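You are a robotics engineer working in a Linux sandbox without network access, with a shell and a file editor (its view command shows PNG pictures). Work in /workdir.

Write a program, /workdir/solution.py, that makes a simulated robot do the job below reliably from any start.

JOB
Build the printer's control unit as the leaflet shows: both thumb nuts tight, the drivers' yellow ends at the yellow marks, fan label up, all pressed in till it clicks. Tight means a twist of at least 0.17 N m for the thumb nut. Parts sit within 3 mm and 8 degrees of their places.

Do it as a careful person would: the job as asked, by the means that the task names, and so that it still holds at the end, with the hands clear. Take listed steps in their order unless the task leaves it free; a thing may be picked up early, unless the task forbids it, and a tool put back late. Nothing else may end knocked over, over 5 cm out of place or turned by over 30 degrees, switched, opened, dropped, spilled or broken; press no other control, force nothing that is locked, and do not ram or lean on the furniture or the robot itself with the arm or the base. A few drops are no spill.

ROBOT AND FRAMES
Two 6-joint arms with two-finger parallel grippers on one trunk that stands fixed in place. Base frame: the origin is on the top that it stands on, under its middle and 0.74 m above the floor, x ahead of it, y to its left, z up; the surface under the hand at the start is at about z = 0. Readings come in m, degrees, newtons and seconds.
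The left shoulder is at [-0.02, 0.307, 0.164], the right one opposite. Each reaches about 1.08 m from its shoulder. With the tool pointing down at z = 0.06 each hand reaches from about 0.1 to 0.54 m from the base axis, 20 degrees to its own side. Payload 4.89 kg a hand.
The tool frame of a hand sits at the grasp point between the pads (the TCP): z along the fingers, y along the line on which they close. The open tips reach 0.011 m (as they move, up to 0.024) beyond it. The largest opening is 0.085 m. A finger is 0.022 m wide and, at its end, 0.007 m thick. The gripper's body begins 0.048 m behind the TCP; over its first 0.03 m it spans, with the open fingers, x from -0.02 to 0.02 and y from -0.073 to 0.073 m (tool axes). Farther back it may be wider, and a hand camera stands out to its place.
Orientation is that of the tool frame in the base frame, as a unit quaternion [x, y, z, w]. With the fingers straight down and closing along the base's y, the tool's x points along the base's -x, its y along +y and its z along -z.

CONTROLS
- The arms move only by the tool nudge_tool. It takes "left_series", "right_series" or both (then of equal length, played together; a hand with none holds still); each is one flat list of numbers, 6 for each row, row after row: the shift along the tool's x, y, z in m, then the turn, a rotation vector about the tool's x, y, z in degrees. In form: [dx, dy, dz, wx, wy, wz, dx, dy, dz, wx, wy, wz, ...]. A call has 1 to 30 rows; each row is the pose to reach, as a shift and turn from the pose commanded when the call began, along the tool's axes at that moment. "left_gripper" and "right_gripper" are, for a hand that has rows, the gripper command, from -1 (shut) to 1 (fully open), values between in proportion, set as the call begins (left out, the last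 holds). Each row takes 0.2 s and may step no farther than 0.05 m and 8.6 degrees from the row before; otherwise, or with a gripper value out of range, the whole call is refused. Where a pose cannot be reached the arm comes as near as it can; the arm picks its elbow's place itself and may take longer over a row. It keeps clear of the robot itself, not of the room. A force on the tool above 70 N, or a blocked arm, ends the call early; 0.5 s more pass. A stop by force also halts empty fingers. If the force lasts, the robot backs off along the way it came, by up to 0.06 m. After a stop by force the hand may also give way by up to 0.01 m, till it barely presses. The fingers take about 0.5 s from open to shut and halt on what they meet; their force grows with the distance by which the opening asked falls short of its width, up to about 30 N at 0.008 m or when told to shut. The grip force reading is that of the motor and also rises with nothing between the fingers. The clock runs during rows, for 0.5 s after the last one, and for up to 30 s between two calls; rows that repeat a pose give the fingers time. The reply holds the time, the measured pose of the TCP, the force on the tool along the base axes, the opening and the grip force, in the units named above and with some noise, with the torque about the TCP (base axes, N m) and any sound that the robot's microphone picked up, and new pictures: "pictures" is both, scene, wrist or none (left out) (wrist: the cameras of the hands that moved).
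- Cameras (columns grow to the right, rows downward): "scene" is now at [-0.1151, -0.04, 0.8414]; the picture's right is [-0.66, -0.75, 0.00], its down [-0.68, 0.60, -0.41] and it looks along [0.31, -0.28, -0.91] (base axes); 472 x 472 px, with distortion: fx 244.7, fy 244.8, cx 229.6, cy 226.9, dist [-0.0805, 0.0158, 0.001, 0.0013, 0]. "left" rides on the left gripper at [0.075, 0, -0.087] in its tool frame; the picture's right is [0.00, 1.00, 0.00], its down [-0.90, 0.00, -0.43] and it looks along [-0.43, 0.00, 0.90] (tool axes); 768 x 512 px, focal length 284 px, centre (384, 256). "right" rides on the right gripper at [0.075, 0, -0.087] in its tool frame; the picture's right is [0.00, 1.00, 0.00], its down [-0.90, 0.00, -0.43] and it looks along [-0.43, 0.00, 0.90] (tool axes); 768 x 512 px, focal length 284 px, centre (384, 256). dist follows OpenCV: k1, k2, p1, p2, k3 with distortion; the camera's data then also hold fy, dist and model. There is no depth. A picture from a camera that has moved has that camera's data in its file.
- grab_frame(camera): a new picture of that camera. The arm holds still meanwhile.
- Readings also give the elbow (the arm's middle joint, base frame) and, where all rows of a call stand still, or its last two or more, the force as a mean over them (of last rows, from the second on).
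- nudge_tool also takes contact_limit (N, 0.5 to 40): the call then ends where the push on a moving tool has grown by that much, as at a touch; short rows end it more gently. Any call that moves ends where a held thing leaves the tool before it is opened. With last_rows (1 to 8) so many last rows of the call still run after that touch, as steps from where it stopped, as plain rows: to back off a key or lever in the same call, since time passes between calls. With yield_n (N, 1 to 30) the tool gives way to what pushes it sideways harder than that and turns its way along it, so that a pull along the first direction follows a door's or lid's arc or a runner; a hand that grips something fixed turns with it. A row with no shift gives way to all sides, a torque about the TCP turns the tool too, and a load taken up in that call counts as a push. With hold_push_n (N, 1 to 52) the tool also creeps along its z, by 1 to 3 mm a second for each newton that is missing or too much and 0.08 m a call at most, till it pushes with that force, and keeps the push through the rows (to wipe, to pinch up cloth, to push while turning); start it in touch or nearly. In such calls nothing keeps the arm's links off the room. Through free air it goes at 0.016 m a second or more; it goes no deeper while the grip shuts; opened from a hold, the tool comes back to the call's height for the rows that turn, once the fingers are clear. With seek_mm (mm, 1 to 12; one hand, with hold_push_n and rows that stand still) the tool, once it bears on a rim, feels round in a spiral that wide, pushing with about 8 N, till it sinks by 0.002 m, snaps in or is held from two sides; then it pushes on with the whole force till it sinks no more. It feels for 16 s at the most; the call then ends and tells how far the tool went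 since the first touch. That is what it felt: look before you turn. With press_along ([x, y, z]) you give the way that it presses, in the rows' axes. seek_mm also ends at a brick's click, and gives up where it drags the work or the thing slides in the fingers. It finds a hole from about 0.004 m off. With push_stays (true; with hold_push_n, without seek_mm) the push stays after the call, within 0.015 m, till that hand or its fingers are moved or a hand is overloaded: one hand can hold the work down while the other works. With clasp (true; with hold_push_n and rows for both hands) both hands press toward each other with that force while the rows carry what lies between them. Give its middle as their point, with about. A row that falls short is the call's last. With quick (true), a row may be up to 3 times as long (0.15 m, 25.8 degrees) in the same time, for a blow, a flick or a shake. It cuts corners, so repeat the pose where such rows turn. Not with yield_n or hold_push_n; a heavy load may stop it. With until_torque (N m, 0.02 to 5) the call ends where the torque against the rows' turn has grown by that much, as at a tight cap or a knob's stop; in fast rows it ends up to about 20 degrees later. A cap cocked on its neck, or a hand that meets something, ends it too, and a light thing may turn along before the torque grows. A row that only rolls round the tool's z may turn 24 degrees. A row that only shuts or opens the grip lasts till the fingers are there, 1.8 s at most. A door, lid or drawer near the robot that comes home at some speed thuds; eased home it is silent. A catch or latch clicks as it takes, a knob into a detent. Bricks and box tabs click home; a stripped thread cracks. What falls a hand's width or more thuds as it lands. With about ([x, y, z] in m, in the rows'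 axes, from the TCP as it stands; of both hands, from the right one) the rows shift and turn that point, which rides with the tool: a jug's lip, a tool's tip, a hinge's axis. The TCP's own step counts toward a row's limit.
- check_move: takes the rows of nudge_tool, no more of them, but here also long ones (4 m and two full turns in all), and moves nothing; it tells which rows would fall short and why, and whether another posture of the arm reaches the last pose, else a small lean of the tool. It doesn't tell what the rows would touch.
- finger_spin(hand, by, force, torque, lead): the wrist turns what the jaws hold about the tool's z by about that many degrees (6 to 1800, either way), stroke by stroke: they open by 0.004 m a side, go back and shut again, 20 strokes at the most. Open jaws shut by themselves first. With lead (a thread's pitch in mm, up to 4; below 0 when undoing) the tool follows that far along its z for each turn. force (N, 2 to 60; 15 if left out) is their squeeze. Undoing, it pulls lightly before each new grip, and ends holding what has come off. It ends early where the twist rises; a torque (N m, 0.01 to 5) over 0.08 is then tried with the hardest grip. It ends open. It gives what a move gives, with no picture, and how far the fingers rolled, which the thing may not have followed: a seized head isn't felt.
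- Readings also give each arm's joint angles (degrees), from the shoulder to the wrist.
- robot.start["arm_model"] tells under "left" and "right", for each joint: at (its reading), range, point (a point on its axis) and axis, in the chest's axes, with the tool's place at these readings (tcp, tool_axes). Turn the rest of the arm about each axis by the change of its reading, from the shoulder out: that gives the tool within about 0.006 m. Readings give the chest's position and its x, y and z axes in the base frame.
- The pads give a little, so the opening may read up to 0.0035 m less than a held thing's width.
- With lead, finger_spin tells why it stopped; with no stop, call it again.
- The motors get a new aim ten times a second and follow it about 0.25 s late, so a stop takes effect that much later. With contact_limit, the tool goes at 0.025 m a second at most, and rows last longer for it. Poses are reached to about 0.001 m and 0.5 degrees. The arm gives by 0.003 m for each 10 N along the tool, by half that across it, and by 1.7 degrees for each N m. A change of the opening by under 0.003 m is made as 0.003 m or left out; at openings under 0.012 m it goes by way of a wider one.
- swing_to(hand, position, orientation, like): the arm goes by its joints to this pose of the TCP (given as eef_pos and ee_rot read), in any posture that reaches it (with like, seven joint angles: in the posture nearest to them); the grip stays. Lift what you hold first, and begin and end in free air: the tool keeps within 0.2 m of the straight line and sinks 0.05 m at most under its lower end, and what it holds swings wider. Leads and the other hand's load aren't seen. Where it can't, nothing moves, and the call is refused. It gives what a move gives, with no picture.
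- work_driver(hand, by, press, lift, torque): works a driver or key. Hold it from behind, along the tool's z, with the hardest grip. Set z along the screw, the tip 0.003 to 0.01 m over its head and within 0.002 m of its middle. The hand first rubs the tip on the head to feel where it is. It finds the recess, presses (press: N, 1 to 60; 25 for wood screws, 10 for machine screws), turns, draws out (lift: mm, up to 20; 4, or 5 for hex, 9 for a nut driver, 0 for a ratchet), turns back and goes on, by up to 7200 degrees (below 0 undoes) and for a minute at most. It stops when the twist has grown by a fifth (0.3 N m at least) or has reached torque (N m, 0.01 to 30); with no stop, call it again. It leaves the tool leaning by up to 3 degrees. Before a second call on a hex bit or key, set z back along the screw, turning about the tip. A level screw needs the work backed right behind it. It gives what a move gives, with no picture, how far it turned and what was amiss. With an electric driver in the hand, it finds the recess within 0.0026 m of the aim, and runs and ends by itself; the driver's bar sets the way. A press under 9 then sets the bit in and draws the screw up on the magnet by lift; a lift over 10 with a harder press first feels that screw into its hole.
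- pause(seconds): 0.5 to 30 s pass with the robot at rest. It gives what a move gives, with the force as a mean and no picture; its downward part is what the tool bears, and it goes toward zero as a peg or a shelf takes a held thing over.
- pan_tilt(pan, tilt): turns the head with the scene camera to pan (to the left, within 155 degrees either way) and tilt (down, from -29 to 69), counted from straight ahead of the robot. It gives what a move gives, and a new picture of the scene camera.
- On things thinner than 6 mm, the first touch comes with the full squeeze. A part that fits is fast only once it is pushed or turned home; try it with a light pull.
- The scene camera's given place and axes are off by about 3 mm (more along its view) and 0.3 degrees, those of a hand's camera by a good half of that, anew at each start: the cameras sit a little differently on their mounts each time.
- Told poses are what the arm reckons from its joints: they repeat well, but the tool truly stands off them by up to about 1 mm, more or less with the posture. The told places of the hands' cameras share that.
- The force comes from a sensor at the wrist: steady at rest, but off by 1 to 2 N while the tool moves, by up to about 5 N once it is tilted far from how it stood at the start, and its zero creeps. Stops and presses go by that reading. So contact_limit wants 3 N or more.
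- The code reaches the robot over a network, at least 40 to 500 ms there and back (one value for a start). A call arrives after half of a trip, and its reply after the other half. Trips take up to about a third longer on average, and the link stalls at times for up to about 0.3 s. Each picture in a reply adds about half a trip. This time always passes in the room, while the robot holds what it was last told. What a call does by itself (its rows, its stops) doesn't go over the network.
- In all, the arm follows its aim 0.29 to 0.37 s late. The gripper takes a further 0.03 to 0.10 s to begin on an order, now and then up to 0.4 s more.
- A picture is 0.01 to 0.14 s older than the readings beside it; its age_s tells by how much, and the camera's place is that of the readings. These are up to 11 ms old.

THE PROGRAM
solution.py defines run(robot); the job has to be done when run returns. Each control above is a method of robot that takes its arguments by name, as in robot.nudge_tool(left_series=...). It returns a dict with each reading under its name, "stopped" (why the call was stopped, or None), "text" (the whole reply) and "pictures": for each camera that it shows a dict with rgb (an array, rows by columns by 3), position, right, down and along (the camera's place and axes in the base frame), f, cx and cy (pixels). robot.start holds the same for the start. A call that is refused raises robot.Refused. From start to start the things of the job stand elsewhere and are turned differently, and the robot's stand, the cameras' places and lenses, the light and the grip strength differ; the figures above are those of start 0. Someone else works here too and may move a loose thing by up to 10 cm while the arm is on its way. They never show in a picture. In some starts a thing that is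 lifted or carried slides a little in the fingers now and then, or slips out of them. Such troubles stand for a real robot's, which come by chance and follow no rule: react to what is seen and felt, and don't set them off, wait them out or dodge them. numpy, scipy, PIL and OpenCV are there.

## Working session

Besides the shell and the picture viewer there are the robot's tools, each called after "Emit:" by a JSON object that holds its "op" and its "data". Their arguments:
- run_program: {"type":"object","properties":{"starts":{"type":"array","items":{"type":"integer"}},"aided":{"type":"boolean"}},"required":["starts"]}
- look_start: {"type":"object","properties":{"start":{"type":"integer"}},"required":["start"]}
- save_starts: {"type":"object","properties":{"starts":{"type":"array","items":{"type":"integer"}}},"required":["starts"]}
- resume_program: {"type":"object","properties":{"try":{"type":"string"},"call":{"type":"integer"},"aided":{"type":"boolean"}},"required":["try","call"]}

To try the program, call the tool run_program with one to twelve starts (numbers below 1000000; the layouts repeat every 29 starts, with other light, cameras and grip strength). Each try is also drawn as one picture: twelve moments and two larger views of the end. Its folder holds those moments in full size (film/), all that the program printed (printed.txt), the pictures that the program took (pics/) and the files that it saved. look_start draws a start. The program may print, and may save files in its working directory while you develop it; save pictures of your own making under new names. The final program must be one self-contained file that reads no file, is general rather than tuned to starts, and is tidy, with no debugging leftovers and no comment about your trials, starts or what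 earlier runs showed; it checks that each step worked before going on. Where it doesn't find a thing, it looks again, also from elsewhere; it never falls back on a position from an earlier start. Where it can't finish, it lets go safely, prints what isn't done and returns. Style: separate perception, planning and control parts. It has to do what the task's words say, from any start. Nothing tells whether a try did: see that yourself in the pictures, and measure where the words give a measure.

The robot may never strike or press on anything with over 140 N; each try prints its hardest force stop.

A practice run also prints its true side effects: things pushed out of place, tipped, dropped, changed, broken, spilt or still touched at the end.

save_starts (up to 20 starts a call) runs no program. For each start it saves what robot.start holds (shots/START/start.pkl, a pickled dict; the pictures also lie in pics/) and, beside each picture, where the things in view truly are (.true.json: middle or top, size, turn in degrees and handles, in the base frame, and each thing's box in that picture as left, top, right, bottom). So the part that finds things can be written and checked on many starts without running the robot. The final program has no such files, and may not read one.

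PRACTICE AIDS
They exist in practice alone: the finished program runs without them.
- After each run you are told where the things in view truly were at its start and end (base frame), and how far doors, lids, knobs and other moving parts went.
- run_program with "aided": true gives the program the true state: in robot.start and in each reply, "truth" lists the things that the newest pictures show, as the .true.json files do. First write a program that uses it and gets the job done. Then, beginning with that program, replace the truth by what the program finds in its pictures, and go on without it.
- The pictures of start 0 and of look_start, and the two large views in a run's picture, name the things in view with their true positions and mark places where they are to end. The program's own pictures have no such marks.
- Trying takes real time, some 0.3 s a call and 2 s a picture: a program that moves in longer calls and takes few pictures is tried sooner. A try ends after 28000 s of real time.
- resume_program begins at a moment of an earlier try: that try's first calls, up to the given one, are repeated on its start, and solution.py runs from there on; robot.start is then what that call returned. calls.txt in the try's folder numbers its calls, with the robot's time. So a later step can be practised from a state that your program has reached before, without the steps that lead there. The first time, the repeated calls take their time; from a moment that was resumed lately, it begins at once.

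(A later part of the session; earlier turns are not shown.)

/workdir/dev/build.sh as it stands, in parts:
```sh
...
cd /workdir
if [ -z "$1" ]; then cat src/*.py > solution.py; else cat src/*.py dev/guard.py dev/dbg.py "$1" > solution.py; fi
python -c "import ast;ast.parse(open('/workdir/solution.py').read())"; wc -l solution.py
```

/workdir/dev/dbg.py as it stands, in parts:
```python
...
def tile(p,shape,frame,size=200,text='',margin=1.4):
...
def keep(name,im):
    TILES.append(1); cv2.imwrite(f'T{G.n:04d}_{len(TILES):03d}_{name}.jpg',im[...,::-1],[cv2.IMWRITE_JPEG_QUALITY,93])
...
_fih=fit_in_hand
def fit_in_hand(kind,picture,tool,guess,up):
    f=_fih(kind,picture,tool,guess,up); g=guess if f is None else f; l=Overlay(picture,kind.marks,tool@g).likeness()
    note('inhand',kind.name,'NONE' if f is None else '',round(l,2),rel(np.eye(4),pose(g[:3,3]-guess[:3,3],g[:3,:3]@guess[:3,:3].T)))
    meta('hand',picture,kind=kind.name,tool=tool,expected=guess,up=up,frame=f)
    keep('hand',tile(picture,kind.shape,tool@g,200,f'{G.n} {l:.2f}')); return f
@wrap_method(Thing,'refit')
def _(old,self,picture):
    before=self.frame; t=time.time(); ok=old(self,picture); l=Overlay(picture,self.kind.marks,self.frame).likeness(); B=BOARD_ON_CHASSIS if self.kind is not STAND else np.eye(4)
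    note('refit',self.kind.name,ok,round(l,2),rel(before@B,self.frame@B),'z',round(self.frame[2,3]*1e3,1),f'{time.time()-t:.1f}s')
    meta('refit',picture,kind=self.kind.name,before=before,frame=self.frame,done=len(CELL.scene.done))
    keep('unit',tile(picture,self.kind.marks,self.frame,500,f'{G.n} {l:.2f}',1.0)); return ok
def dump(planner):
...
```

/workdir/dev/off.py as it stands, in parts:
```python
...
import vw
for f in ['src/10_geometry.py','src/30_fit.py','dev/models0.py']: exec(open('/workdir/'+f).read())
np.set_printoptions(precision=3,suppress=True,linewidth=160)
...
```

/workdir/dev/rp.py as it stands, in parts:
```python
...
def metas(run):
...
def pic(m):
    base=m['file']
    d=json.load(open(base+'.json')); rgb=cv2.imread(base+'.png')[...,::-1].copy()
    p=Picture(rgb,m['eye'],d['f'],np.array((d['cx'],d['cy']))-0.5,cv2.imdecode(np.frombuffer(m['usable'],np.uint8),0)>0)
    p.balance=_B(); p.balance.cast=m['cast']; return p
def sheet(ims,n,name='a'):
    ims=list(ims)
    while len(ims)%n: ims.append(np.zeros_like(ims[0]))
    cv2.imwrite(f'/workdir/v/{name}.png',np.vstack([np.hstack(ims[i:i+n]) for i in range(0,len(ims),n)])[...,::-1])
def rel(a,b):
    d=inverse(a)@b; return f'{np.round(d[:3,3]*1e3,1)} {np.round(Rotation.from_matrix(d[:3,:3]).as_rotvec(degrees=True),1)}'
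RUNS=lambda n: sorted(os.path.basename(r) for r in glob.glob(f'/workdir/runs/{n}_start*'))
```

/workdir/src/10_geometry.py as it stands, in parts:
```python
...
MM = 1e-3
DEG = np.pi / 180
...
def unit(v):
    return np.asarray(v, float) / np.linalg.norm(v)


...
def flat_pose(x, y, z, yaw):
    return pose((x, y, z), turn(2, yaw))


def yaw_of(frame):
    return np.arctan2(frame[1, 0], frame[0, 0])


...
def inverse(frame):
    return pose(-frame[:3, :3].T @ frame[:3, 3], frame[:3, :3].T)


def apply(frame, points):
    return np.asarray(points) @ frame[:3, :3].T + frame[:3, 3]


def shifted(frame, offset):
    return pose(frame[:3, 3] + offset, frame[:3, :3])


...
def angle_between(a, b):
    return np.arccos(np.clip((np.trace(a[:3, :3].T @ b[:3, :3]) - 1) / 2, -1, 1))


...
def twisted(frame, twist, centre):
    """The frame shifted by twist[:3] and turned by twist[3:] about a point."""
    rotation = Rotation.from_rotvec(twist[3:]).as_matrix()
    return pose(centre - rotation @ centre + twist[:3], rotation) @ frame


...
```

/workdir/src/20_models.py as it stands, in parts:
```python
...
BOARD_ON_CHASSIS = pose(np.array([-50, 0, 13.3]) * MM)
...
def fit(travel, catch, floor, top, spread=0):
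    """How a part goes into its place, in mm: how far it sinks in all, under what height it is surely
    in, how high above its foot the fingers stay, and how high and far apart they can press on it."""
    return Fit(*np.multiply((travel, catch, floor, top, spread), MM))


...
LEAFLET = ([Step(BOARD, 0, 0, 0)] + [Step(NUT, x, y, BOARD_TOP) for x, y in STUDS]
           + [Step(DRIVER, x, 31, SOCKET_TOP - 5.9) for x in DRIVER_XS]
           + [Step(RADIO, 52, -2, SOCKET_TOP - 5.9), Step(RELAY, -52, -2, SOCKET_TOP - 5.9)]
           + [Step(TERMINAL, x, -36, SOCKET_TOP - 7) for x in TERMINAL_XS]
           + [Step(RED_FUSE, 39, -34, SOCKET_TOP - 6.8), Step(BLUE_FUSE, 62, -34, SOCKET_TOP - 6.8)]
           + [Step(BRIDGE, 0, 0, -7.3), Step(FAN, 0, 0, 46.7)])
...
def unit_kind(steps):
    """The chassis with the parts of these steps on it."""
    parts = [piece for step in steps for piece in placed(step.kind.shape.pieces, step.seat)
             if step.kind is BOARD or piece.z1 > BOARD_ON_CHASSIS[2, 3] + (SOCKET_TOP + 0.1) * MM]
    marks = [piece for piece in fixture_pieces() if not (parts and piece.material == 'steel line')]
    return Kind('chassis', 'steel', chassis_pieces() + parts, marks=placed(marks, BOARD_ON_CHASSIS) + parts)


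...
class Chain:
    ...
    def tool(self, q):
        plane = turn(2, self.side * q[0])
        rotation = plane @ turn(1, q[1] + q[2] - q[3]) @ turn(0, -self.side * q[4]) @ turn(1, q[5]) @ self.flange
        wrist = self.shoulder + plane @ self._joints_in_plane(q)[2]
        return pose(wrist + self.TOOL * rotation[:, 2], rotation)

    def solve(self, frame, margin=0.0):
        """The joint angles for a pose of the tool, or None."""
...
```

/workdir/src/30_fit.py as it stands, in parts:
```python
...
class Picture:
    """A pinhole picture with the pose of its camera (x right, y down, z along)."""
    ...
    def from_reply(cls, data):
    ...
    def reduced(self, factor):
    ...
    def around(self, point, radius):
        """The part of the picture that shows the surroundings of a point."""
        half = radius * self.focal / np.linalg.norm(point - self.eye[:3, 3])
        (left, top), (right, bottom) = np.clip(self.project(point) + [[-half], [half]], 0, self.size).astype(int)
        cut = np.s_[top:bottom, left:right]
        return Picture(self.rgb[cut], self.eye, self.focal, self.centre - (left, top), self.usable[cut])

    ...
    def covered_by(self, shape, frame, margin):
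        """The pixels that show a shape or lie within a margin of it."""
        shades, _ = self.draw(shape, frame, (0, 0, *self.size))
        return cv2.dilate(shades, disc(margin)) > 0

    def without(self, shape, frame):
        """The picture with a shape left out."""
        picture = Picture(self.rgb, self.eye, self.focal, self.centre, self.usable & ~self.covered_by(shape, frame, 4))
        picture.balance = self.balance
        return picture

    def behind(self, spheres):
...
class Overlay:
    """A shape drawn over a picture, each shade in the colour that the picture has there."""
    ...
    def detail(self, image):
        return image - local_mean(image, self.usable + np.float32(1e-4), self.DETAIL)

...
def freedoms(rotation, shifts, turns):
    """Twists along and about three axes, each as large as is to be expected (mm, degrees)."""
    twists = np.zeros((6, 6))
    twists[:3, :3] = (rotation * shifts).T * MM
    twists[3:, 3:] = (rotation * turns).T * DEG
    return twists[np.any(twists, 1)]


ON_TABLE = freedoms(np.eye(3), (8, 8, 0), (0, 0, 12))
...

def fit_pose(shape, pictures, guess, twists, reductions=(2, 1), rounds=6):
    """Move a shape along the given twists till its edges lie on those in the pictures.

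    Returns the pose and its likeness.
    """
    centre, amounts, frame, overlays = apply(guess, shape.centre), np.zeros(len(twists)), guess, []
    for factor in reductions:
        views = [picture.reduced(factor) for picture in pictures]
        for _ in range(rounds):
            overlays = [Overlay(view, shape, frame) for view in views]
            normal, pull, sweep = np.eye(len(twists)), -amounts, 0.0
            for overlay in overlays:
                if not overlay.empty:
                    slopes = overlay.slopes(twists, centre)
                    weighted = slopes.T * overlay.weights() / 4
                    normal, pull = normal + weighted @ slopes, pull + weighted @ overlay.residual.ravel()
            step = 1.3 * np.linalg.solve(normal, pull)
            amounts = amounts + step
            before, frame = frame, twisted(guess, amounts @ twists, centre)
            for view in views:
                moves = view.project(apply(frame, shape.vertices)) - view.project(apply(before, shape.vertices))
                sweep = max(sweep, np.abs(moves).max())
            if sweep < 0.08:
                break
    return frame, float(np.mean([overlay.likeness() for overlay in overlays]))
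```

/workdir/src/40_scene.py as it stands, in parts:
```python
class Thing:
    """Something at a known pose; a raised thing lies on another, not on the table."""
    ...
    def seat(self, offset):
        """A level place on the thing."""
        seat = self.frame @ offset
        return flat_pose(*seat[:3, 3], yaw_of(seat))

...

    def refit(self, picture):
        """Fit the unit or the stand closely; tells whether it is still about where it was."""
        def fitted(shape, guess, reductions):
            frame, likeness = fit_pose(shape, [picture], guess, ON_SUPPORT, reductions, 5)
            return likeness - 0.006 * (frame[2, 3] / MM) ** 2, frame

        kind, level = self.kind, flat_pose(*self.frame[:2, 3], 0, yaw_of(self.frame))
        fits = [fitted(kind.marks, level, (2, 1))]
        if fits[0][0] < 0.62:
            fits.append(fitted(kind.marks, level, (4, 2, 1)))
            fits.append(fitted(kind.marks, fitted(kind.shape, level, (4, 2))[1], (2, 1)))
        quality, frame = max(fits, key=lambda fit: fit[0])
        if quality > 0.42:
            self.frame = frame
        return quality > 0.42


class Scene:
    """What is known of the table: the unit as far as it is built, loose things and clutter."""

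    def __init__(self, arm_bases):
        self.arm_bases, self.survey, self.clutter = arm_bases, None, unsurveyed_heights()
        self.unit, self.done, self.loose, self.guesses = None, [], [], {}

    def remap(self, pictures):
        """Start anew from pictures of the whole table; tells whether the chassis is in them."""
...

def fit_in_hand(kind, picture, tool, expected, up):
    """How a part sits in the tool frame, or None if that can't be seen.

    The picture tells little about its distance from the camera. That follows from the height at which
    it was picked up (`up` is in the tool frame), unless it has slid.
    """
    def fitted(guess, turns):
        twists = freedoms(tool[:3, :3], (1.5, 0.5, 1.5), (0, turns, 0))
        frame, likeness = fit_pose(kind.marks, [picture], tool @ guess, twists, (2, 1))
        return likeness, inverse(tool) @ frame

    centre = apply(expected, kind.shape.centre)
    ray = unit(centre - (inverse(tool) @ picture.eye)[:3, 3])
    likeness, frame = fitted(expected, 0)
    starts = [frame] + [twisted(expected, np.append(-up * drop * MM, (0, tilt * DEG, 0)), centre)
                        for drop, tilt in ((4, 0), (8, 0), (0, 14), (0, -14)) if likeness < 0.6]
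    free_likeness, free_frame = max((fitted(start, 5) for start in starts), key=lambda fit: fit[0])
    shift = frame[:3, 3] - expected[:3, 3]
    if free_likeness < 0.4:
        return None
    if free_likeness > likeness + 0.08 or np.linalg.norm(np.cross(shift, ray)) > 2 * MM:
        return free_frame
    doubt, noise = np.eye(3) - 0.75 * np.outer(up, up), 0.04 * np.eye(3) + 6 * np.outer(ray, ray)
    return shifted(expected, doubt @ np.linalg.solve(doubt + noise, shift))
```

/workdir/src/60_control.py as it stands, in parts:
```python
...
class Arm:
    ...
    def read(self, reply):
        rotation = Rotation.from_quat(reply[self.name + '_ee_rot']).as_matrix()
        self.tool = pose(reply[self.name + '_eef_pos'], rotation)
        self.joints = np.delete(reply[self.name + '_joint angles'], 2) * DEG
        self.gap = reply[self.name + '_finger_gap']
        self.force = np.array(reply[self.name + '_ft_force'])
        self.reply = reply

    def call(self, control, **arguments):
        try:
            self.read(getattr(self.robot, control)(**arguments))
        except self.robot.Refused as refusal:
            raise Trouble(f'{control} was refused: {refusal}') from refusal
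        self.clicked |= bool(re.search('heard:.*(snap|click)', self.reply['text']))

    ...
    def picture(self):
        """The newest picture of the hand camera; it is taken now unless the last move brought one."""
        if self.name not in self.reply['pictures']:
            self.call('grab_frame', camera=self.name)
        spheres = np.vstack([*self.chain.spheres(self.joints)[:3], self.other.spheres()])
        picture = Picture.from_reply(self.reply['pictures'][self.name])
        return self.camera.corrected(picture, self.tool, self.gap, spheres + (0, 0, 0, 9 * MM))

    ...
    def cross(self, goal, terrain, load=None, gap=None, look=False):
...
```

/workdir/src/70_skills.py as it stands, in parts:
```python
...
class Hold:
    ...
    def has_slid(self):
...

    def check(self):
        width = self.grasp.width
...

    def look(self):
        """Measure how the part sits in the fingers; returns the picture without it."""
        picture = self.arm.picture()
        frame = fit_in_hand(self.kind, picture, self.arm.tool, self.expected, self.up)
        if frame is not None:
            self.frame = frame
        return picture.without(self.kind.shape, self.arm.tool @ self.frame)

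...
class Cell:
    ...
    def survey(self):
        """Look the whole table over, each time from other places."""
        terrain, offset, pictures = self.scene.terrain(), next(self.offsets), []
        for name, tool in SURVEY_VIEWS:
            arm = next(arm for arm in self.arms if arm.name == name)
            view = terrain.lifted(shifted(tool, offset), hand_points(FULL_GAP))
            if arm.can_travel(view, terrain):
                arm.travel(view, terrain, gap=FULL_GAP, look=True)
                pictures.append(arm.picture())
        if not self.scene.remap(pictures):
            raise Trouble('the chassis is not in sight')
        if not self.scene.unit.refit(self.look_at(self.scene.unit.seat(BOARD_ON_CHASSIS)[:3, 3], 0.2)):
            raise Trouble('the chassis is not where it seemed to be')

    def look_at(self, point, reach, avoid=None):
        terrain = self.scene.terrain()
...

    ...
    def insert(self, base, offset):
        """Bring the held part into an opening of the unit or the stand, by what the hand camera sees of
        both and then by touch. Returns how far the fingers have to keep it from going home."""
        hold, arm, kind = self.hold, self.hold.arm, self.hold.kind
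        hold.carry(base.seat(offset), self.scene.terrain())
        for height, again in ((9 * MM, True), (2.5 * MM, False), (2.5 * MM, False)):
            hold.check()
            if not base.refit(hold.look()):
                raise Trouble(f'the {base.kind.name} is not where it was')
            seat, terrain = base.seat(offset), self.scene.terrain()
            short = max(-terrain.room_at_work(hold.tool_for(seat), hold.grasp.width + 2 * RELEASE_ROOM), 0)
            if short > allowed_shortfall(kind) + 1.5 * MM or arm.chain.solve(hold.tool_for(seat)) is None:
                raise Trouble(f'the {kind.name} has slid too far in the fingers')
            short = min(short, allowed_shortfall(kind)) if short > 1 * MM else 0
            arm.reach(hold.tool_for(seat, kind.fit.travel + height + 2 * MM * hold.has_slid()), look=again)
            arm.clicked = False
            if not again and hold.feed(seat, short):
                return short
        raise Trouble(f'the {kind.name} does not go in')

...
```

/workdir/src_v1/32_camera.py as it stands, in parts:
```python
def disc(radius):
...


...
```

```bash
cd /workdir && cat dev/t78.py dev/t72.py dev/t57.py dev/lib.py dev/guard.py; ls runs | tail -12; ls -la --time-style=full-iso runs/015_start116 | head -20
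```

```text
exec(open('/workdir/dev/rp.py').read())
cv2.setNumThreads(1)
UK={}; rng=np.random.default_rng(0); S=[]
for r in RUNS('015'):
    M=metas(r); H={m['n'] for m in M if m['tag']=='hand'}
    S+=[m for m in M if m['tag']=='refit' and m['kind']=='chassis' and m['n'] in H and m['done']>0][:8]
S=S[int(sys.argv[1])::2]
def within(p,shape,f,margin):
    px=int(margin*p.focal/(p.eye[2,3]-0.015)); q=Picture(p.rgb,p.eye,p.focal,p.centre,p.usable&(cv2.erode(np.uint8(p.covered_by(shape,f,0)),disc(px))>0)); return q
for dim,rad,red in ((30,0.06,(2,1)),(0.2,0.06,(2,1)),(30,0.06,(4,2,1))):
    Overlay.DIM=dim; out=[]; t=time.time(); rng=np.random.default_rng(0)
    for m in S:
        d=m['done']; k=UK.setdefault(d,unit_kind(LEAFLET[:d])); s=LEAFLET[d].seat; g=flat_pose(*m['frame'][:2,3],0,yaw_of(m['frame'])); c=(g@s)[:3,3]; p=pic(m).around(c,rad); R=[]
        for a in range(4):
            g2=twisted(g,np.array([2.5e-3*np.cos(a*1.57+.5),2.5e-3*np.sin(a*1.57+.5),0,0,0,rng.normal()*DEG]),c)
            f,l=fit_pose(k.marks,[within(p,k.marks,g2,4e-3)],g2,ON_TABLE,red[:-1],5); f,l=fit_pose(k.marks,[within(p,k.marks,f,1.5e-3)],f,ON_TABLE,(1,),5); R.append((l,(f@s)[:2,3]-c[:2],yaw_of(f)-yaw_of(g)))
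        b=max(R,key=lambda x:x[0]); out.append(f"{m['run'][-2:]}/{m['n']} {b[0]:.2f} {b[1][0]*1e3:.1f},{b[1][1]*1e3:.1f},{b[2]/DEG:.1f}"+''.join(f'!{x[0]:.2f}' for x in R if np.linalg.norm(x[1]-b[1])>3e-4))
    print(dim,rad,f'{(time.time()-t)/len(S)/4:.2f}s',' | '.join(out),flush=True)
exec(open('/workdir/dev/rp.py').read())
ims=[]
for r in RUNS(sys.argv[1]):
    for m in metas(r):
        if m['tag']=='hand' and (len(sys.argv)<3 or m['kind'] in sys.argv[2].split(',')):
            k=KINDS[m['kind']]; p=pic(m); e=m['expected']; f=fit_in_hand(k,p,m['tool'],e,m['up']); g=e if f is None else f
            l=Overlay(p,k.marks,m['tool']@g).likeness()
            if f is None or distance(f,e)>1.3*MM or angle_between(f,e)>0.002 or l<0.62:
                print(r[-3:],m['n'],m['kind'],'NONE' if f is None else '',round(l,2),rel(np.eye(4),pose(g[:3,3]-e[:3,3],g[:3,:3]@e[:3,:3].T)))
                ims.append(tile(p,k.shape,m['tool']@g,190,f"{r[-3:]} {m['n']} {l:.2f}"))
sheet(ims[:40],8)
exec(open('/workdir/dev/t54.py').read())
KINDS['fuse stand']=STAND
def stand_of(k,S):
    path=f'/workdir/dev/cache/stand{k}.pkl'
    if not os.path.exists(path):
        P,T=survey_data(k); sv=Survey([Colouring(p) for p in P],BASES); sv.explain([Thing(CHASSIS,S['unit'])])
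        c=max(sv.sightings(STAND),key=lambda s:s.worth); print('stand',k,c.frame[:3,3],round(yaw_of(c.frame)/DEG),round(c.worth,2)); pickle.dump(flat_pose(*c.frame[:2,3],0,yaw_of(c.frame)),open(path,'wb'))
    return pickle.load(open(path,'rb'))
def scene_of(k):
    S=pickle.load(open(f'/workdir/dev/cache/{k}.pkl','rb')); sc=Scene(BASES); sv=Survey.__new__(Survey)
    sv.free=np.unpackbits(S['free'])[:len(LEVELS)*MAP_SHAPE[0]*MAP_SHAPE[1]].reshape(len(LEVELS),*MAP_SHAPE)>0; sv.seen=S['seen']; sv.wall=S['wall']
    things=[]
    if not any(n=='fuse stand' for n,f in S['things']): S['things'].append(('fuse stand',stand_of(k,S)))
    for n,f in S['things']:
        kind=KINDS[n]; f=f.copy()
        if kind is NUT: f=flat_pose(*apply(f,NUT.shape.centre)[:2],0,0.1)
        things.append(Thing(kind,f)); sv.free|=footprint(kind.shape,f,14*MM)
    sc.survey=sv; sc.clutter=sv.heights(); sc.unit=Thing(CHASSIS,S['unit']); sc.loose=things
    return sc
if sys.argv[1]!='x':
 for k in map(int,sys.argv[1:]):
  sc=scene_of(k); arms=fake_arms(k); out=[]; t0=time.time(); stand=sc.known(STAND)[0]
  for i,step in enumerate(LEAFLET):
    ths=[t for t in sc.loose if t.kind is step.kind]
    if not ths: out.append('-'); sc.tick_off(step); continue
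    th=ths[0]; s=''; t=time.time(); f0=th.frame.copy()
    for j in range(5):
        tostand=step.kind in FUSES and not th.raised
        tr=TransferPlanner(arms,sc,th,[stand.seat(h) for h in HOLDERS] if tostand else [sc.unit.seat(step.seat)]).next_transfer()
        if tr is None: s+=f'NONE({step.kind.name} {f0[:2,3].round(3)} {f0[2,:3].round(1)})'; break
        s+=('R' if tr.grasp.rough else '')+tr.arm.name[0]
        if tr.final:
            tool=tr.target@tr.grasp.frame; l=round(lean_of(tool)/DEG); sh=max(-sc.terrain(th).room_at_work(tool,tr.grasp.width+2*RELEASE_ROOM),0)
            s+=(str(l) if l>3 else '')+(f's{sh*1e3:.0f}' if sh>0 else '')
            if not tostand: break
            th.raised=True; s+='>'
        th.frame=tr.target if tr.final else step.kind.settled(tr.target)
    else: s+='LOOP'
    out.append(s+(f'[{time.time()-t:.0f}s]' if time.time()-t>15 else '')); sc.loose.remove(th); sc.tick_off(step)
    seat=sc.unit.seat(step.seat)
    if step.kind is not BOARD and next(TransferPlanner(arms,sc,Thing(step.kind,seat),[seat]).presses(),None) is None: out[-1]+='!NOPRESS'
  print(k,' '.join(out),f'{time.time()-t0:.0f}s',flush=True)
import sys,json,glob,time,pickle,os
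sys.path.insert(0,'/workdir/dev')
import vw
from truth import truth
for _f in sorted(glob.glob('/workdir/src/*.py')): exec(compile(open(_f).read(),_f,'exec'))
np.set_printoptions(precision=3,suppress=True,linewidth=170)
def start(k): return pickle.load(open(f'/workdir/shots/{k}/start.pkl','rb'))
def unpack(t): return Picture(t[0],t[1],t[2],t[3],t[4])
def data(path):
    D=[(tag,h,unpack(p),S,e) for tag,h,p,S,e in pickle.load(open(path,'rb'))]; B={'left':WhiteBalance(),'right':WhiteBalance()}
    for d in D: d[2].usable=d[2].usable&~d[2].behind(d[3]); d[2].balance=B[d[1]]; B[d[1]].learn(d[2])
    return D
def u8(x): return (np.clip(x,0,1)*255).astype(np.uint8)
CHASSIS=unit_kind([])
KINDS={k.name:k for k in (CHASSIS,BOARD,NUT,DRIVER,RADIO,RELAY,TERMINAL,RED_FUSE,BLUE_FUSE,BRIDGE,FAN)}
def tile(p,shape,frame,size=150,text='',margin=1.25,edges=True):
    l,t,r,b=p.window(shape,frame,2,clip=False); h=int(max(r-l,b-t)*margin/2)+2; cu,cv=(l+r)//2,(t+b)//2
    w=(cu-h,cv-h,cu+h,cv+h); f=max(1,int(np.ceil(size/(2*h))))
    M=np.array([[f,0,-w[0]*f+(f-1)/2],[0,f,-w[1]*f+(f-1)/2]],float)
    im=cv2.warpAffine(u8((p.rgb/255.)**0.8),M,(2*h*f,2*h*f),flags=cv2.INTER_CUBIC)
    if edges:
        sh,_=p.draw(shape,frame,w,f); e=(sh!=np.roll(sh,1,0))|(sh!=np.roll(sh,1,1))
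        im[e]=(im[e]*0.45+np.array([255,0,255])*0.55).astype(np.uint8)
    im=cv2.resize(im,(size,size),interpolation=cv2.INTER_AREA)
    cv2.putText(im,text,(2,10),0,0.35,(255,255,0),1); return im
def survey_data(k):
    D=[d for d in data(sorted(glob.glob(f'/workdir/runs/0[01][8923]_start{k}/data.pkl'))[-1]) if d[0]=='survey']; T={}
    for t in truth(k)+[t for d in D if isinstance(d[4],list) for t in d[4]]: T[t['name'],tuple(t['centre'])]=t
    return [d[2] for d in D],list(T.values())
TRUE_NAME={'board':'control board','thumb nut':'thumb nut','driver':'stepper driver','radio':'radio module','relay':'relay','terminal block':'terminal block','red fuse':'blade fuse','blue fuse':'blade fuse','fan bridge':'fan bridge','fan':'board fan'}
class FakeRobot:
    def __init__(s,k): s.start=start(k); s.Refused=Exception
def fake_arms(k):
    r=FakeRobot(k); a,b=Arm(r,'left'),Arm(r,'right'); a.other,b.other=b,a
    for x in (a,b): x.joints=x.park_joints; x.tool=x.aim=x.chain.tool(x.joints)
    return a,b
BASES=[np.array((0.06,0.42,0.164)),np.array((0.06,-0.42,0.164))]


import time, pickle, sys, traceback
class Guard:
    def __init__(s,r,calls,wall):
        s.r=r; s.left=calls; s.t0=time.time(); s.wall=wall; s.start=r.start; s.Refused=r.Refused; s.n=0; s.truth=r.start.get('truth'); s.clock=0
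        s.f=open('calls.log','w')
    def __getattr__(s,n):
        def f(**k):
            s.left-=1; s.n+=1
            if s.left<0 or time.time()-s.t0>s.wall or mem()>330: raise SystemError('guard')
            t=time.time(); o=getattr(s.r,n)(**k); s.clock=o.get('clock',s.clock)
            if o.get('truth'): s.truth=o['truth']
            kk={a:(f'{len(b)//6} rows '+str(np.round(b[-6:],4).tolist()) if a.endswith('series') else b) for a,b in k.items()}
            s.f.write(f'#{s.n} {n} {kk} wall {time.time()-t:.1f} total {time.time()-s.t0:.0f}\n'+'\n'.join('    '+l for l in o['text'].split('\n') if 'joint' not in l and 'elbow' not in l and 'chest' not in l and 'head pan' not in l)+'\n'); s.f.flush()
            return o
        return f
LOG=open('log.txt','w')
def log(*a):
    print(*a,file=LOG); LOG.flush()
np.set_printoptions(precision=4,suppress=True,linewidth=170)
def pack(p): return ((p.rgb*255+.5).astype(np.uint8),p.eye,p.focal,p.centre,p.usable)
013_start25
013_start26
013_start27
013_start28
015_start116
015_start117
015_start118
015_start119
015_start121
015_start122
015_start123
015_start125
total 5848
drwxr-xr-x  4 agent agent    4096 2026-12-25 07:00:04.152759752 +0000 .
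drwxr-xr-x 55 agent agent    4096 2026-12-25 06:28:41.748844289 +0000 ..
-rw-r--r--  1 agent agent   37054 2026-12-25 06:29:53.949610087 +0000 T0012_001_unit.jpg
-rw-r--r--  1 agent agent   13496 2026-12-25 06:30:20.642218013 +0000 T0014_002_see.jpg
-rw-r--r--  1 agent agent   13926 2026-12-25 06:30:36.889171380 +0000 T0019_003_hand.jpg
-rw-r--r--  1 agent agent   49950 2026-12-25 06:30:38.604839041 +0000 T0019_004_unit.jpg
-rw-r--r--  1 agent agent   13789 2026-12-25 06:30:47.748838630 +0000 T0020_005_hand.jpg
-rw-r--r--  1 agent agent   50498 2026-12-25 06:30:48.906049346 +0000 T0020_006_unit.jpg
-rw-r--r--  1 agent agent    8289 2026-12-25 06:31:07.191834500 +0000 T0027_007_see.jpg
-rw-r--r--  1 agent agent    9738 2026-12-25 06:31:14.934209199 +0000 T0029_008_see.jpg
-rw-r--r--  1 agent agent    8869 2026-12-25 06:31:26.559605569 +0000 T0034_009_hand.jpg
-rw-r--r--  1 agent agent   64703 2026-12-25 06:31:30.197119308 +0000 T0034_010_unit.jpg
-rw-r--r--  1 agent agent    9154 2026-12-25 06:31:34.889376797 +0000 T0035_011_hand.jpg
-rw-r--r--  1 agent agent   61868 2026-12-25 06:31:37.505001528 +0000 T0035_012_unit.jpg
-rw-r--r--  1 agent agent    8630 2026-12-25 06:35:54.713014259 +0000 T0049_013_see.jpg
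-rw-r--r--  1 agent agent    9155 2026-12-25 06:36:05.455040906 +0000 T0051_014_see.jpg
-rw-r--r--  1 agent agent    9457 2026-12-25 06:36:16.115883919 +0000 T0056_015_hand.jpg
-rw-r--r--  1 agent agent   62638 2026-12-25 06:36:21.986293050 +0000 T0056_016_unit.jpg
-rw-r--r--  1 agent agent    9417 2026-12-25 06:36:30.729945150 +0000 T0057_017_hand.jpg
```

```bash
cd /workdir && python - <<'E'
import re
def sub(path,a,b):
    s=open(path).read(); assert s.count(a)==1,(path,a,s.count(a)); open(path,'w').write(s.replace(a,b))
sub('src/60_control.py',"""        if self.name not in self.reply['pictures']:
            self.call('grab_frame', camera=self.name)
        spheres = np.vstack([*self.chain.spheres(self.joints)[:3], self.other.spheres()])
        picture = Picture.from_reply(self.reply['pictures'][self.name])
""","""        reply = self.reply if self.name in self.reply['pictures'] else self.robot.grab_frame(camera=self.name)
        spheres = np.vstack([*self.chain.spheres(self.joints)[:3], self.other.spheres()])
        picture = Picture.from_reply(reply['pictures'][self.name])
""")
sub('src/30_fit.py',"""        views = [picture.reduced(factor) for picture in pictures]
        for _ in range(rounds):
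""","""        views = [picture.reduced(factor) for picture in pictures]
        if factor == 1 < reductions[0] and likeness_of(shape, views, guess) > likeness_of(shape, views, frame):
            amounts, frame = np.zeros(len(twists)), guess
        for _ in range(rounds):
""")
sub('src/30_fit.py',"""def fit_pose(""","""def likeness_of(shape, pictures, frame):
    return np.mean([Overlay(picture, shape, frame).likeness() for picture in pictures])


def fit_pose(""")
sub('src/30_fit.py',"""    def without(self, shape, frame):
        \"\"\"The picture with a shape left out.\"\"\"
        picture = Picture(self.rgb, self.eye, self.focal, self.centre, self.usable & ~self.covered_by(shape, frame, 4))
        picture.balance = self.balance
        return picture
""","""    def only(self, pixels):
        picture = Picture(self.rgb, self.eye, self.focal, self.centre, self.usable & pixels)
        picture.balance = self.balance
        return picture

    def without(self, shape, frame):
        return self.only(~self.covered_by(shape, frame, 4))

    def within(self, shape, frame, margin):
        \"\"\"The picture with all left out that isn't a margin (m) inside of a shape's outline.\"\"\"
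        width = int(margin * self.focal / (self.eye[2, 3] - apply(frame, shape.centre)[2]))
        return self.only(cv2.erode(np.uint8(self.covered_by(shape, frame, 0)), disc(width)) > 0)
""")
s=open('src/40_scene.py').read()
a=s.index("    def refit(self, picture):"); b=s.index("class Scene:")
s=s[:a]+'''    def refit(self, picture, detail):
        """Fit the unit or the stand to a picture, and then to a detail of it; tells whether it is still
        about where it was. The board's outline is left out, as its shadow looks much like it."""
        def fitted(frame, reach):
            start = frame
            for view, reduction, margin in ((picture, 2, 4 * MM), (detail, 1, 1.5 * MM)):
                if 'pcb' in marks.materials:
                    view = view.within(marks, frame, margin)
                frame, likeness = fit_pose(marks, [view], frame, ON_TABLE, (reduction,), 5)
            walk = np.linalg.norm(apply(frame, marks.centre) - apply(start, marks.centre))
            return likeness - 50 * max(walk - reach, 0), frame

        marks, level = self.kind.marks, flat_pose(*self.frame[:2, 3], 0, yaw_of(self.frame))
        fits = [fitted(level, 2.5 * MM)]
        if fits[0][0] < 0.6:
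            rough, likeness = fit_pose(self.kind.shape, [picture], level, ON_TABLE, (4, 2), 5)
            fits += [fitted(rough, 2.5 * MM), (min(likeness, 0.5), rough)]
        quality, frame = max(fits, key=lambda fit: fit[0])
        if quality > 0.42:
            self.frame = frame
        return quality > 0.42


'''+s[b:]
a=s.index("def fit_in_hand(")
s=s[:a]+'''def fit_in_hand(kind, picture, tool, expected, up):
    """How a part sits in the tool frame, or None if that can't be seen.

    The picture tells little about its distance from the camera. That follows from the height at which
    it was picked up (`up` is in the tool frame), or else from the way in which it can have slid.
    """
    def fitted(guess, turns, handicap):
        twists = freedoms(tool[:3, :3], (1.5, 0.5, 1.5), (0, turns, 0))
        frame, likeness = fit_pose(kind.marks, [picture], tool @ guess, twists, (2, 1))
        frame = inverse(tool) @ frame
        return likeness - handicap - 0.005 * angle_between(frame, expected) / DEG, likeness, frame

    centre = apply(expected, kind.shape.centre)
    fits = [fitted(expected, 0, 0)]
    if fits[0][1] < 0.7:
        fits += [fitted(shifted(expected, -up * drop * MM), 0, 0.03) for drop in (3, 6, 9)]
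    _, likeness, frame = max(fits, key=lambda fit: fit[0])
    fits += [fitted(twisted(frame, np.array([0, 0, 0, 0, tilt * DEG, 0]), centre), 5, 0.06)
             for tilt in ((0,) if likeness > 0.6 else (0, 14, -14))]
    _, likeness, frame = max(fits, key=lambda fit: fit[0])
    if likeness < 0.4:
        return None
    ray, shift = unit(centre - (inverse(tool) @ picture.eye)[:3, 3]), apply(frame, kind.shape.centre) - centre
    if np.linalg.norm(np.cross(shift, ray)) > 2 * MM or angle_between(frame, expected) > 0.1 * DEG:
        doubt = np.eye(3) + 9 * (np.outer(up, up) + np.outer(tool[2, :3], tool[2, :3]))
    else:
        doubt = np.eye(3) - 0.75 * np.outer(up, up)
    noise = 0.04 * np.eye(3) + 6 * np.outer(ray, ray)
    return shifted(frame, doubt @ np.linalg.solve(doubt + noise, shift) - shift)
'''
open('src/40_scene.py','w').write(s)
sub('src/70_skills.py',"""        if not self.scene.unit.refit(self.look_at(self.scene.unit.seat(BOARD_ON_CHASSIS)[:3, 3], 0.2)):
""","""        picture = self.look_at(self.scene.unit.seat(BOARD_ON_CHASSIS)[:3, 3], 0.2)
        if not self.scene.unit.refit(picture, picture):
""")
sub('src/70_skills.py',"""((9 * MM, True), (2.5 * MM, False), (2.5 * MM, False)):
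            hold.check()
            if not base.refit(hold.look()):
""","""((9 * MM, True), (3.5 * MM, False), (3.5 * MM, False)):
            hold.check()
            picture = hold.look()
            if not base.refit(picture, picture.around(base.seat(offset)[:3, 3], kind.shape.radius + 45 * MM)):
""")
sub('dev/dbg.py',"""def _(old,self,picture):
    before=self.frame; t=time.time(); ok=old(self,picture); l=Overlay(picture,self.kind.marks,self.frame).likeness()""","""def _(old,self,picture,detail):
    before=self.frame; t=time.time(); ok=old(self,picture,detail); l=Overlay(detail,self.kind.marks,self.frame).likeness()""")
sub('dev/dbg.py',"done=len(CELL.scene.done))\n    keep('unit'","done=len(CELL.scene.done),steps=[LEAFLET.index(s) for s in CELL.scene.done],crop=(picture.centre-detail.centre,detail.size))\n    keep('unit'")
E
cat > dev/t83.py <<'E'
exec(open('/workdir/dev/rp.py').read())
cv2.setNumThreads(1)
UK={}
for r in RUNS('015')[int(sys.argv[1])::2]:
    M=metas(r); H={m['n'] for m in M if m['tag']=='hand'}; th=None; out=[]
    for m in [m for m in M if m['tag']=='refit' and m['kind']=='chassis'][:22]:
        d=m['done']; k=UK.setdefault(d,unit_kind(LEAFLET[:d])); s=LEAFLET[d]; p=pic(m); t=time.time()
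        if m['n'] not in H or th is None: th=Thing(k,m['before'])
        th.kind=k; b=th.seat(s.seat); det=p.around(b[:3,3],s.kind.shape.radius+0.045) if m['n'] in H else p
        ok=th.refit(p,det); a=th.seat(s.seat); dd=inverse(b)@a
        out.append(f"{m['n']}{'' if m['n'] in H else 'S'}/{d}:{'' if ok else 'FAIL'} {Overlay(det,k.marks,th.frame).likeness():.2f} {dd[0,3]*1e3:.1f},{dd[1,3]*1e3:.1f},{yaw_of(dd)/DEG:.1f}"+(f' [{time.time()-t:.0f}s]' if time.time()-t>2.5 else ''))
    print(r,' | '.join(out),flush=True)
E
(python dev/t83.py 0 > /tmp/a0 2>&1 & python dev/t83.py 1 > /tmp/a1 2>&1; wait); cat /tmp/a0 /tmp/a1; python dev/t72.py 015
```

```text
015_start116 12S/0: 0.78 -10.8,0.4,0.4 | 19/0: 0.95 -0.4,-1.1,-0.1 | 20/0: 0.87 0.1,0.0,0.0 | 34/1: 0.73 1.2,-0.2,0.1 | 35/1: 0.75 0.1,-0.3,0.1 | 56/2: 0.73 -0.7,0.9,-0.2 | 57/2: 0.75 -0.1,-0.1,0.1 | 85/3: 0.65 -2.1,-2.1,-0.8 | 86/3: 0.37 -0.4,-0.6,1.5 | 106S/3: 0.69 0.0,0.4,0.0 | 113/3: 0.59 -1.0,0.7,-1.4 | 114/3: 0.38 -0.2,-0.7,1.5 | 152/4: 0.65 0.7,0.1,-0.1 | 174S/4: 0.65 -0.1,-0.2,0.1 | 194S/4: 0.70 0.2,-0.4,0.1 | 201/4: 0.80 0.1,0.6,0.2 | 202/4: 0.73 -0.0,0.0,0.0 | 242S/5: 0.67 -0.0,0.3,0.0 | 263S/5: 0.71 -0.2,0.1,-0.0 | 271/5: 0.57 0.0,0.5,0.0 | 272/5: 0.56 0.1,0.1,-0.0 | 309/6: 0.75 0.4,-0.5,0.1
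015_start118 13S/0: 0.77 -0.1,-0.3,0.2 | 19/0: 0.84 -0.6,0.1,-0.1 | 20/0: 0.85 -0.1,-0.0,0.1 | 46/1: 0.68 0.8,-0.6,0.1 | 47/1: 0.69 0.4,-0.1,0.1 | 68/2: 0.57 -0.8,0.4,-0.0 | 69/2: 0.61 -0.0,-0.1,-0.0 | 97/3: 0.65 -0.4,-1.7,0.7 | 98/3: 0.65 -0.0,-0.3,0.0
015_start121 12S/0: 0.74 -0.2,0.5,0.1 | 19/0: 0.91 1.0,-1.0,-0.1 | 20/0: 0.79 0.5,-0.6,-0.0 | 47S/1: 0.68 -1.0,0.4,0.0 | 58/1: 0.70 0.1,-1.6,0.0 | 59/1: 0.69 -0.2,0.2,-0.1 | 79S/1: 0.68 -0.8,0.9,-0.0 | 107S/1: 0.68 -1.0,-0.6,0.1
015_start123 12S/0: 0.73 -0.1,-1.5,-0.1 | 29S/0: 0.70 1.0,-0.6,-0.1 | 44S/0: 0.73 -0.2,-1.2,0.1 | 59S/0: 0.70 -0.2,-1.0,-0.2
015_start117 14S/0: 0.75 0.8,1.6,0.1 | 35S/0: 0.74 0.8,1.6,0.2 | 42/0: 0.93 -0.9,-0.7,0.3 | 43/0: 0.84 0.9,0.5,-0.6 | 56/1: 0.68 -0.8,-1.5,-0.2 | 57/1: 0.65 0.2,-0.0,0.0 | 78/2: 0.70 -0.4,-0.3,0.2 | 97S/2: 0.68 1.3,1.4,-0.0 | 106/2: 0.69 -0.9,-1.5,-0.3 | 125S/2: 0.70 0.9,1.4,0.1 | 132/2: 0.68 -0.3,-1.7,-0.1 | 153S/2: 0.69 1.0,1.1,-0.1 | 160/2: 0.66 0.1,-1.4,-0.0
015_start119 21/0: 0.81 -1.2,2.2,-0.3 | 22/0: 0.76 -0.2,-1.4,0.1 | 35/1: 0.69 0.5,0.2,0.4 | 36/1: 0.64 -0.5,0.5,-0.4 | 53/2: 0.68 0.2,-1.1,0.4 | 54/2: 0.65 0.1,-0.1,0.1
015_start122 12S/0: 0.73 0.0,0.2,0.2 | 19/0: 0.82 3.6,-3.3,-1.3 | 20/0: 0.85 -4.1,2.5,1.3 | 33/1: 0.70 0.2,-0.0,0.2 | 34/1: 0.69 -0.2,0.1,-0.0 | 52/2: 0.70 1.6,1.0,-0.1 | 53/2: 0.72 0.0,-0.4,0.0 | 92/3: 0.59 -2.5,-4.5,0.8 | 93/3: 0.54 -0.4,0.1,0.1 | 124/4: 0.64 1.3,-0.2,-0.1 | 125/4: 0.57 -0.2,-0.0,0.0 | 155/5: 0.56 -1.0,0.4,0.1 | 156/5: 0.55 -0.0,0.1,0.0 | 183/6: 0.65 1.1,-0.4,-0.2 | 203S/6: 0.70 -0.5,0.6,0.2 | 223/6: 0.72 0.1,-0.6,-0.0 | 224/6: 0.71 -0.1,-0.2,0.0 | 260S/6: 0.69 -0.6,-0.2,0.2 | 269/6: 0.57 1.0,0.1,-0.2 | 290S/6: 0.69 -0.7,0.2,0.1 | 297/6: 0.64 -0.1,-0.2,0.0
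015_start125 12S/0: 0.76 1.1,-0.5,0.3 | 19/0: 0.77 3.3,-2.7,-0.4 | 20/0: 0.84 -2.7,3.2,0.4 | 36/1: 0.75 1.3,0.0,-0.1 | 37/1: 0.82 0.0,-0.2,-0.0 | 58S/1: 0.69 1.2,0.5,-0.1 | 65/1: 0.74 1.3,-0.4,0.1 | 66/1: 0.83 0.3,0.0,-0.1
116 154 driver  0.59 [-0.3  0.1 -0. ] [ 0. -0. -0.]
116 201 driver  0.78 [-1.3  0.4 -0.2] [0. 0. 0.]
118 19 board  0.56 [-3.2 -0.5  3.4] [ 0.  -7.9  0. ]
118 20 board NONE 0.09 [0. 0. 0.] [0. 0. 0.]
118 69 thumb nut  0.61 [ 0.4 -0.6  0.1] [-0.  0. -0.]
118 86 driver  0.74 [ 1.1 -0.2  0.9] [-0. -0. -0.]
118 97 driver  0.83 [-1.4  0.2 -0.6] [-0.  0.  0.]
118 98 driver  0.89 [-1.2 -0.1 -0.4] [ 0. -0. -0.]
121 19 board  0.59 [-0.1 -1.1 -0.1] [-0. -0. -0.]
121 20 board  0.56 [-0.  -1.2 -0. ] [0. 0. 0.]
122 81 driver  0.87 [-0.5  1.3 -0. ] [-0. -0.  0.]
122 113 driver  0.88 [-0.8  1.5  0.2] [-0. -0. -0.]
122 183 driver  0.79 [ 1.4 -0.   0.3] [ 0. -0. -0.]
122 184 driver  0.73 [1.5 1.  0.3] [-0.  0.  0.]
122 271 driver  0.52 [-0.1 -0.3  6.3] [-0.  0.  0.]
125 36 thumb nut  0.64 [0.9 1.5 0.3] [-0. -0. -0.]
125 37 thumb nut  0.69 [1.  1.4 0.3] [-0.  0.  0.]
125 66 thumb nut  0.65 [0.3 1.7 0.2] [ 0. -0.  0.]
```

```bash
cd /workdir && python - <<'E'
def sub(path,a,b):
    s=open(path).read(); assert s.count(a)==1,(path,a,s.count(a)); open(path,'w').write(s.replace(a,b))
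sub('src/40_scene.py',"0.04 * np.eye(3) + 6 * np.outer(ray, ray)","0.04 * np.eye(3) + np.outer(ray, ray) * (40 * MM / kind.shape.radius) ** 2")
sub('src/70_skills.py',"frame = fit_in_hand(self.kind, picture, self.arm.tool, self.expected, self.up)","frame = fit_in_hand(self.kind, picture, self.arm.tool, self.frame if self.has_slid() else self.expected, self.up)")
E
cat > dev/t84.py <<'E'
exec(open('/workdir/dev/rp.py').read())
cv2.setNumThreads(1)
_f=fit_pose
def fit_pose(shape,pics,g,*a):
    f,l=_f(shape,pics,g,*a); print('    ',a[1],round(l,2),rel(g@S,f@S),int(pics[0].usable.sum()/1000)); return f,l
ims=[]
for r,n0,ns in (('116',57,(85,86)),('122',12,(19,20)),('125',12,(19,20))):
    M={m['n']:m for m in metas('015_start'+r) if m['tag']=='refit'}; f=M[n0]['frame']; th=Thing(None,f)
    for n in ns:
        m=M[n]; d=m['done']; th.kind=k=unit_kind(LEAFLET[:d]); s=LEAFLET[d]; S=s.seat; p=pic(m); det=p.around(th.seat(S)[:3,3],s.kind.shape.radius+0.045); print(r,n)
        th.refit(p,det); q=Picture((p.rgb*(0.4+0.6*p.usable[...,None])).astype(np.uint8),p.eye,p.focal,p.centre); ims.append(tile(q,k.marks,th.frame,520,f'{r} {n}',0.9))
sheet(ims,3)
E
python dev/t84.py
```

```text
116 85
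     (2,) 0.59 [-1.1 -2.9  0. ] [0.  0.  0.9] 48
     (1,) 0.59 [0.2 0.1 0. ] [ 0.   0.  -0.3] 17
     (4, 2) 0.53 [-2.1 -3.   0. ] [0.  0.  0.8] 297
     (2,) 0.62 [-1.   0.2  0. ] [0.  0.  0.1] 50
     (1,) 0.65 [1.  0.5 0. ] [ 0.   0.  -1.5] 18
116 86
     (2,) 0.63 [-0.9 -0.2  0. ] [0.  0.  1.3] 64
     (1,) 0.46 [ 1.6 -0.1  0. ] [0. 0. 0.] 20
     (4, 2) 0.51 [-0.4 -0.6  0. ] [0.  0.  1.5] 296
     (2,) 0.64 [-0.6  0.2  0. ] [ 0.   0.  -0.1] 63
     (1,) 0.45 [1.6 0.2 0. ] [ 0.  0. -0.] 20
122 19
     (2,) 0.71 [ 2.5 -4.7  0. ] [ 0.   0.  -0.8] 223
     (1,) 0.8 [1.4 1.4 0. ] [ 0.   0.  -0.4] 87
122 20
     (2,) 0.91 [-4.4  2.4  0. ] [0.  0.  1.2] 231
     (1,) 0.85 [0.2 0.1 0. ] [0.  0.  0.1] 111
125 19
     (2,) 0.7 [ 2.  -3.4  0. ] [0. 0. 1.] 225
     (1,) 0.77 [1.3 0.6 0. ] [ 0.   0.  -1.4] 86
125 20
     (2,) 0.9 [-3.2  3.1  0. ] [0.  0.  0.4] 229
     (1,) 0.85 [0.4 0.1 0. ] [0.  0.  0.1] 110
```

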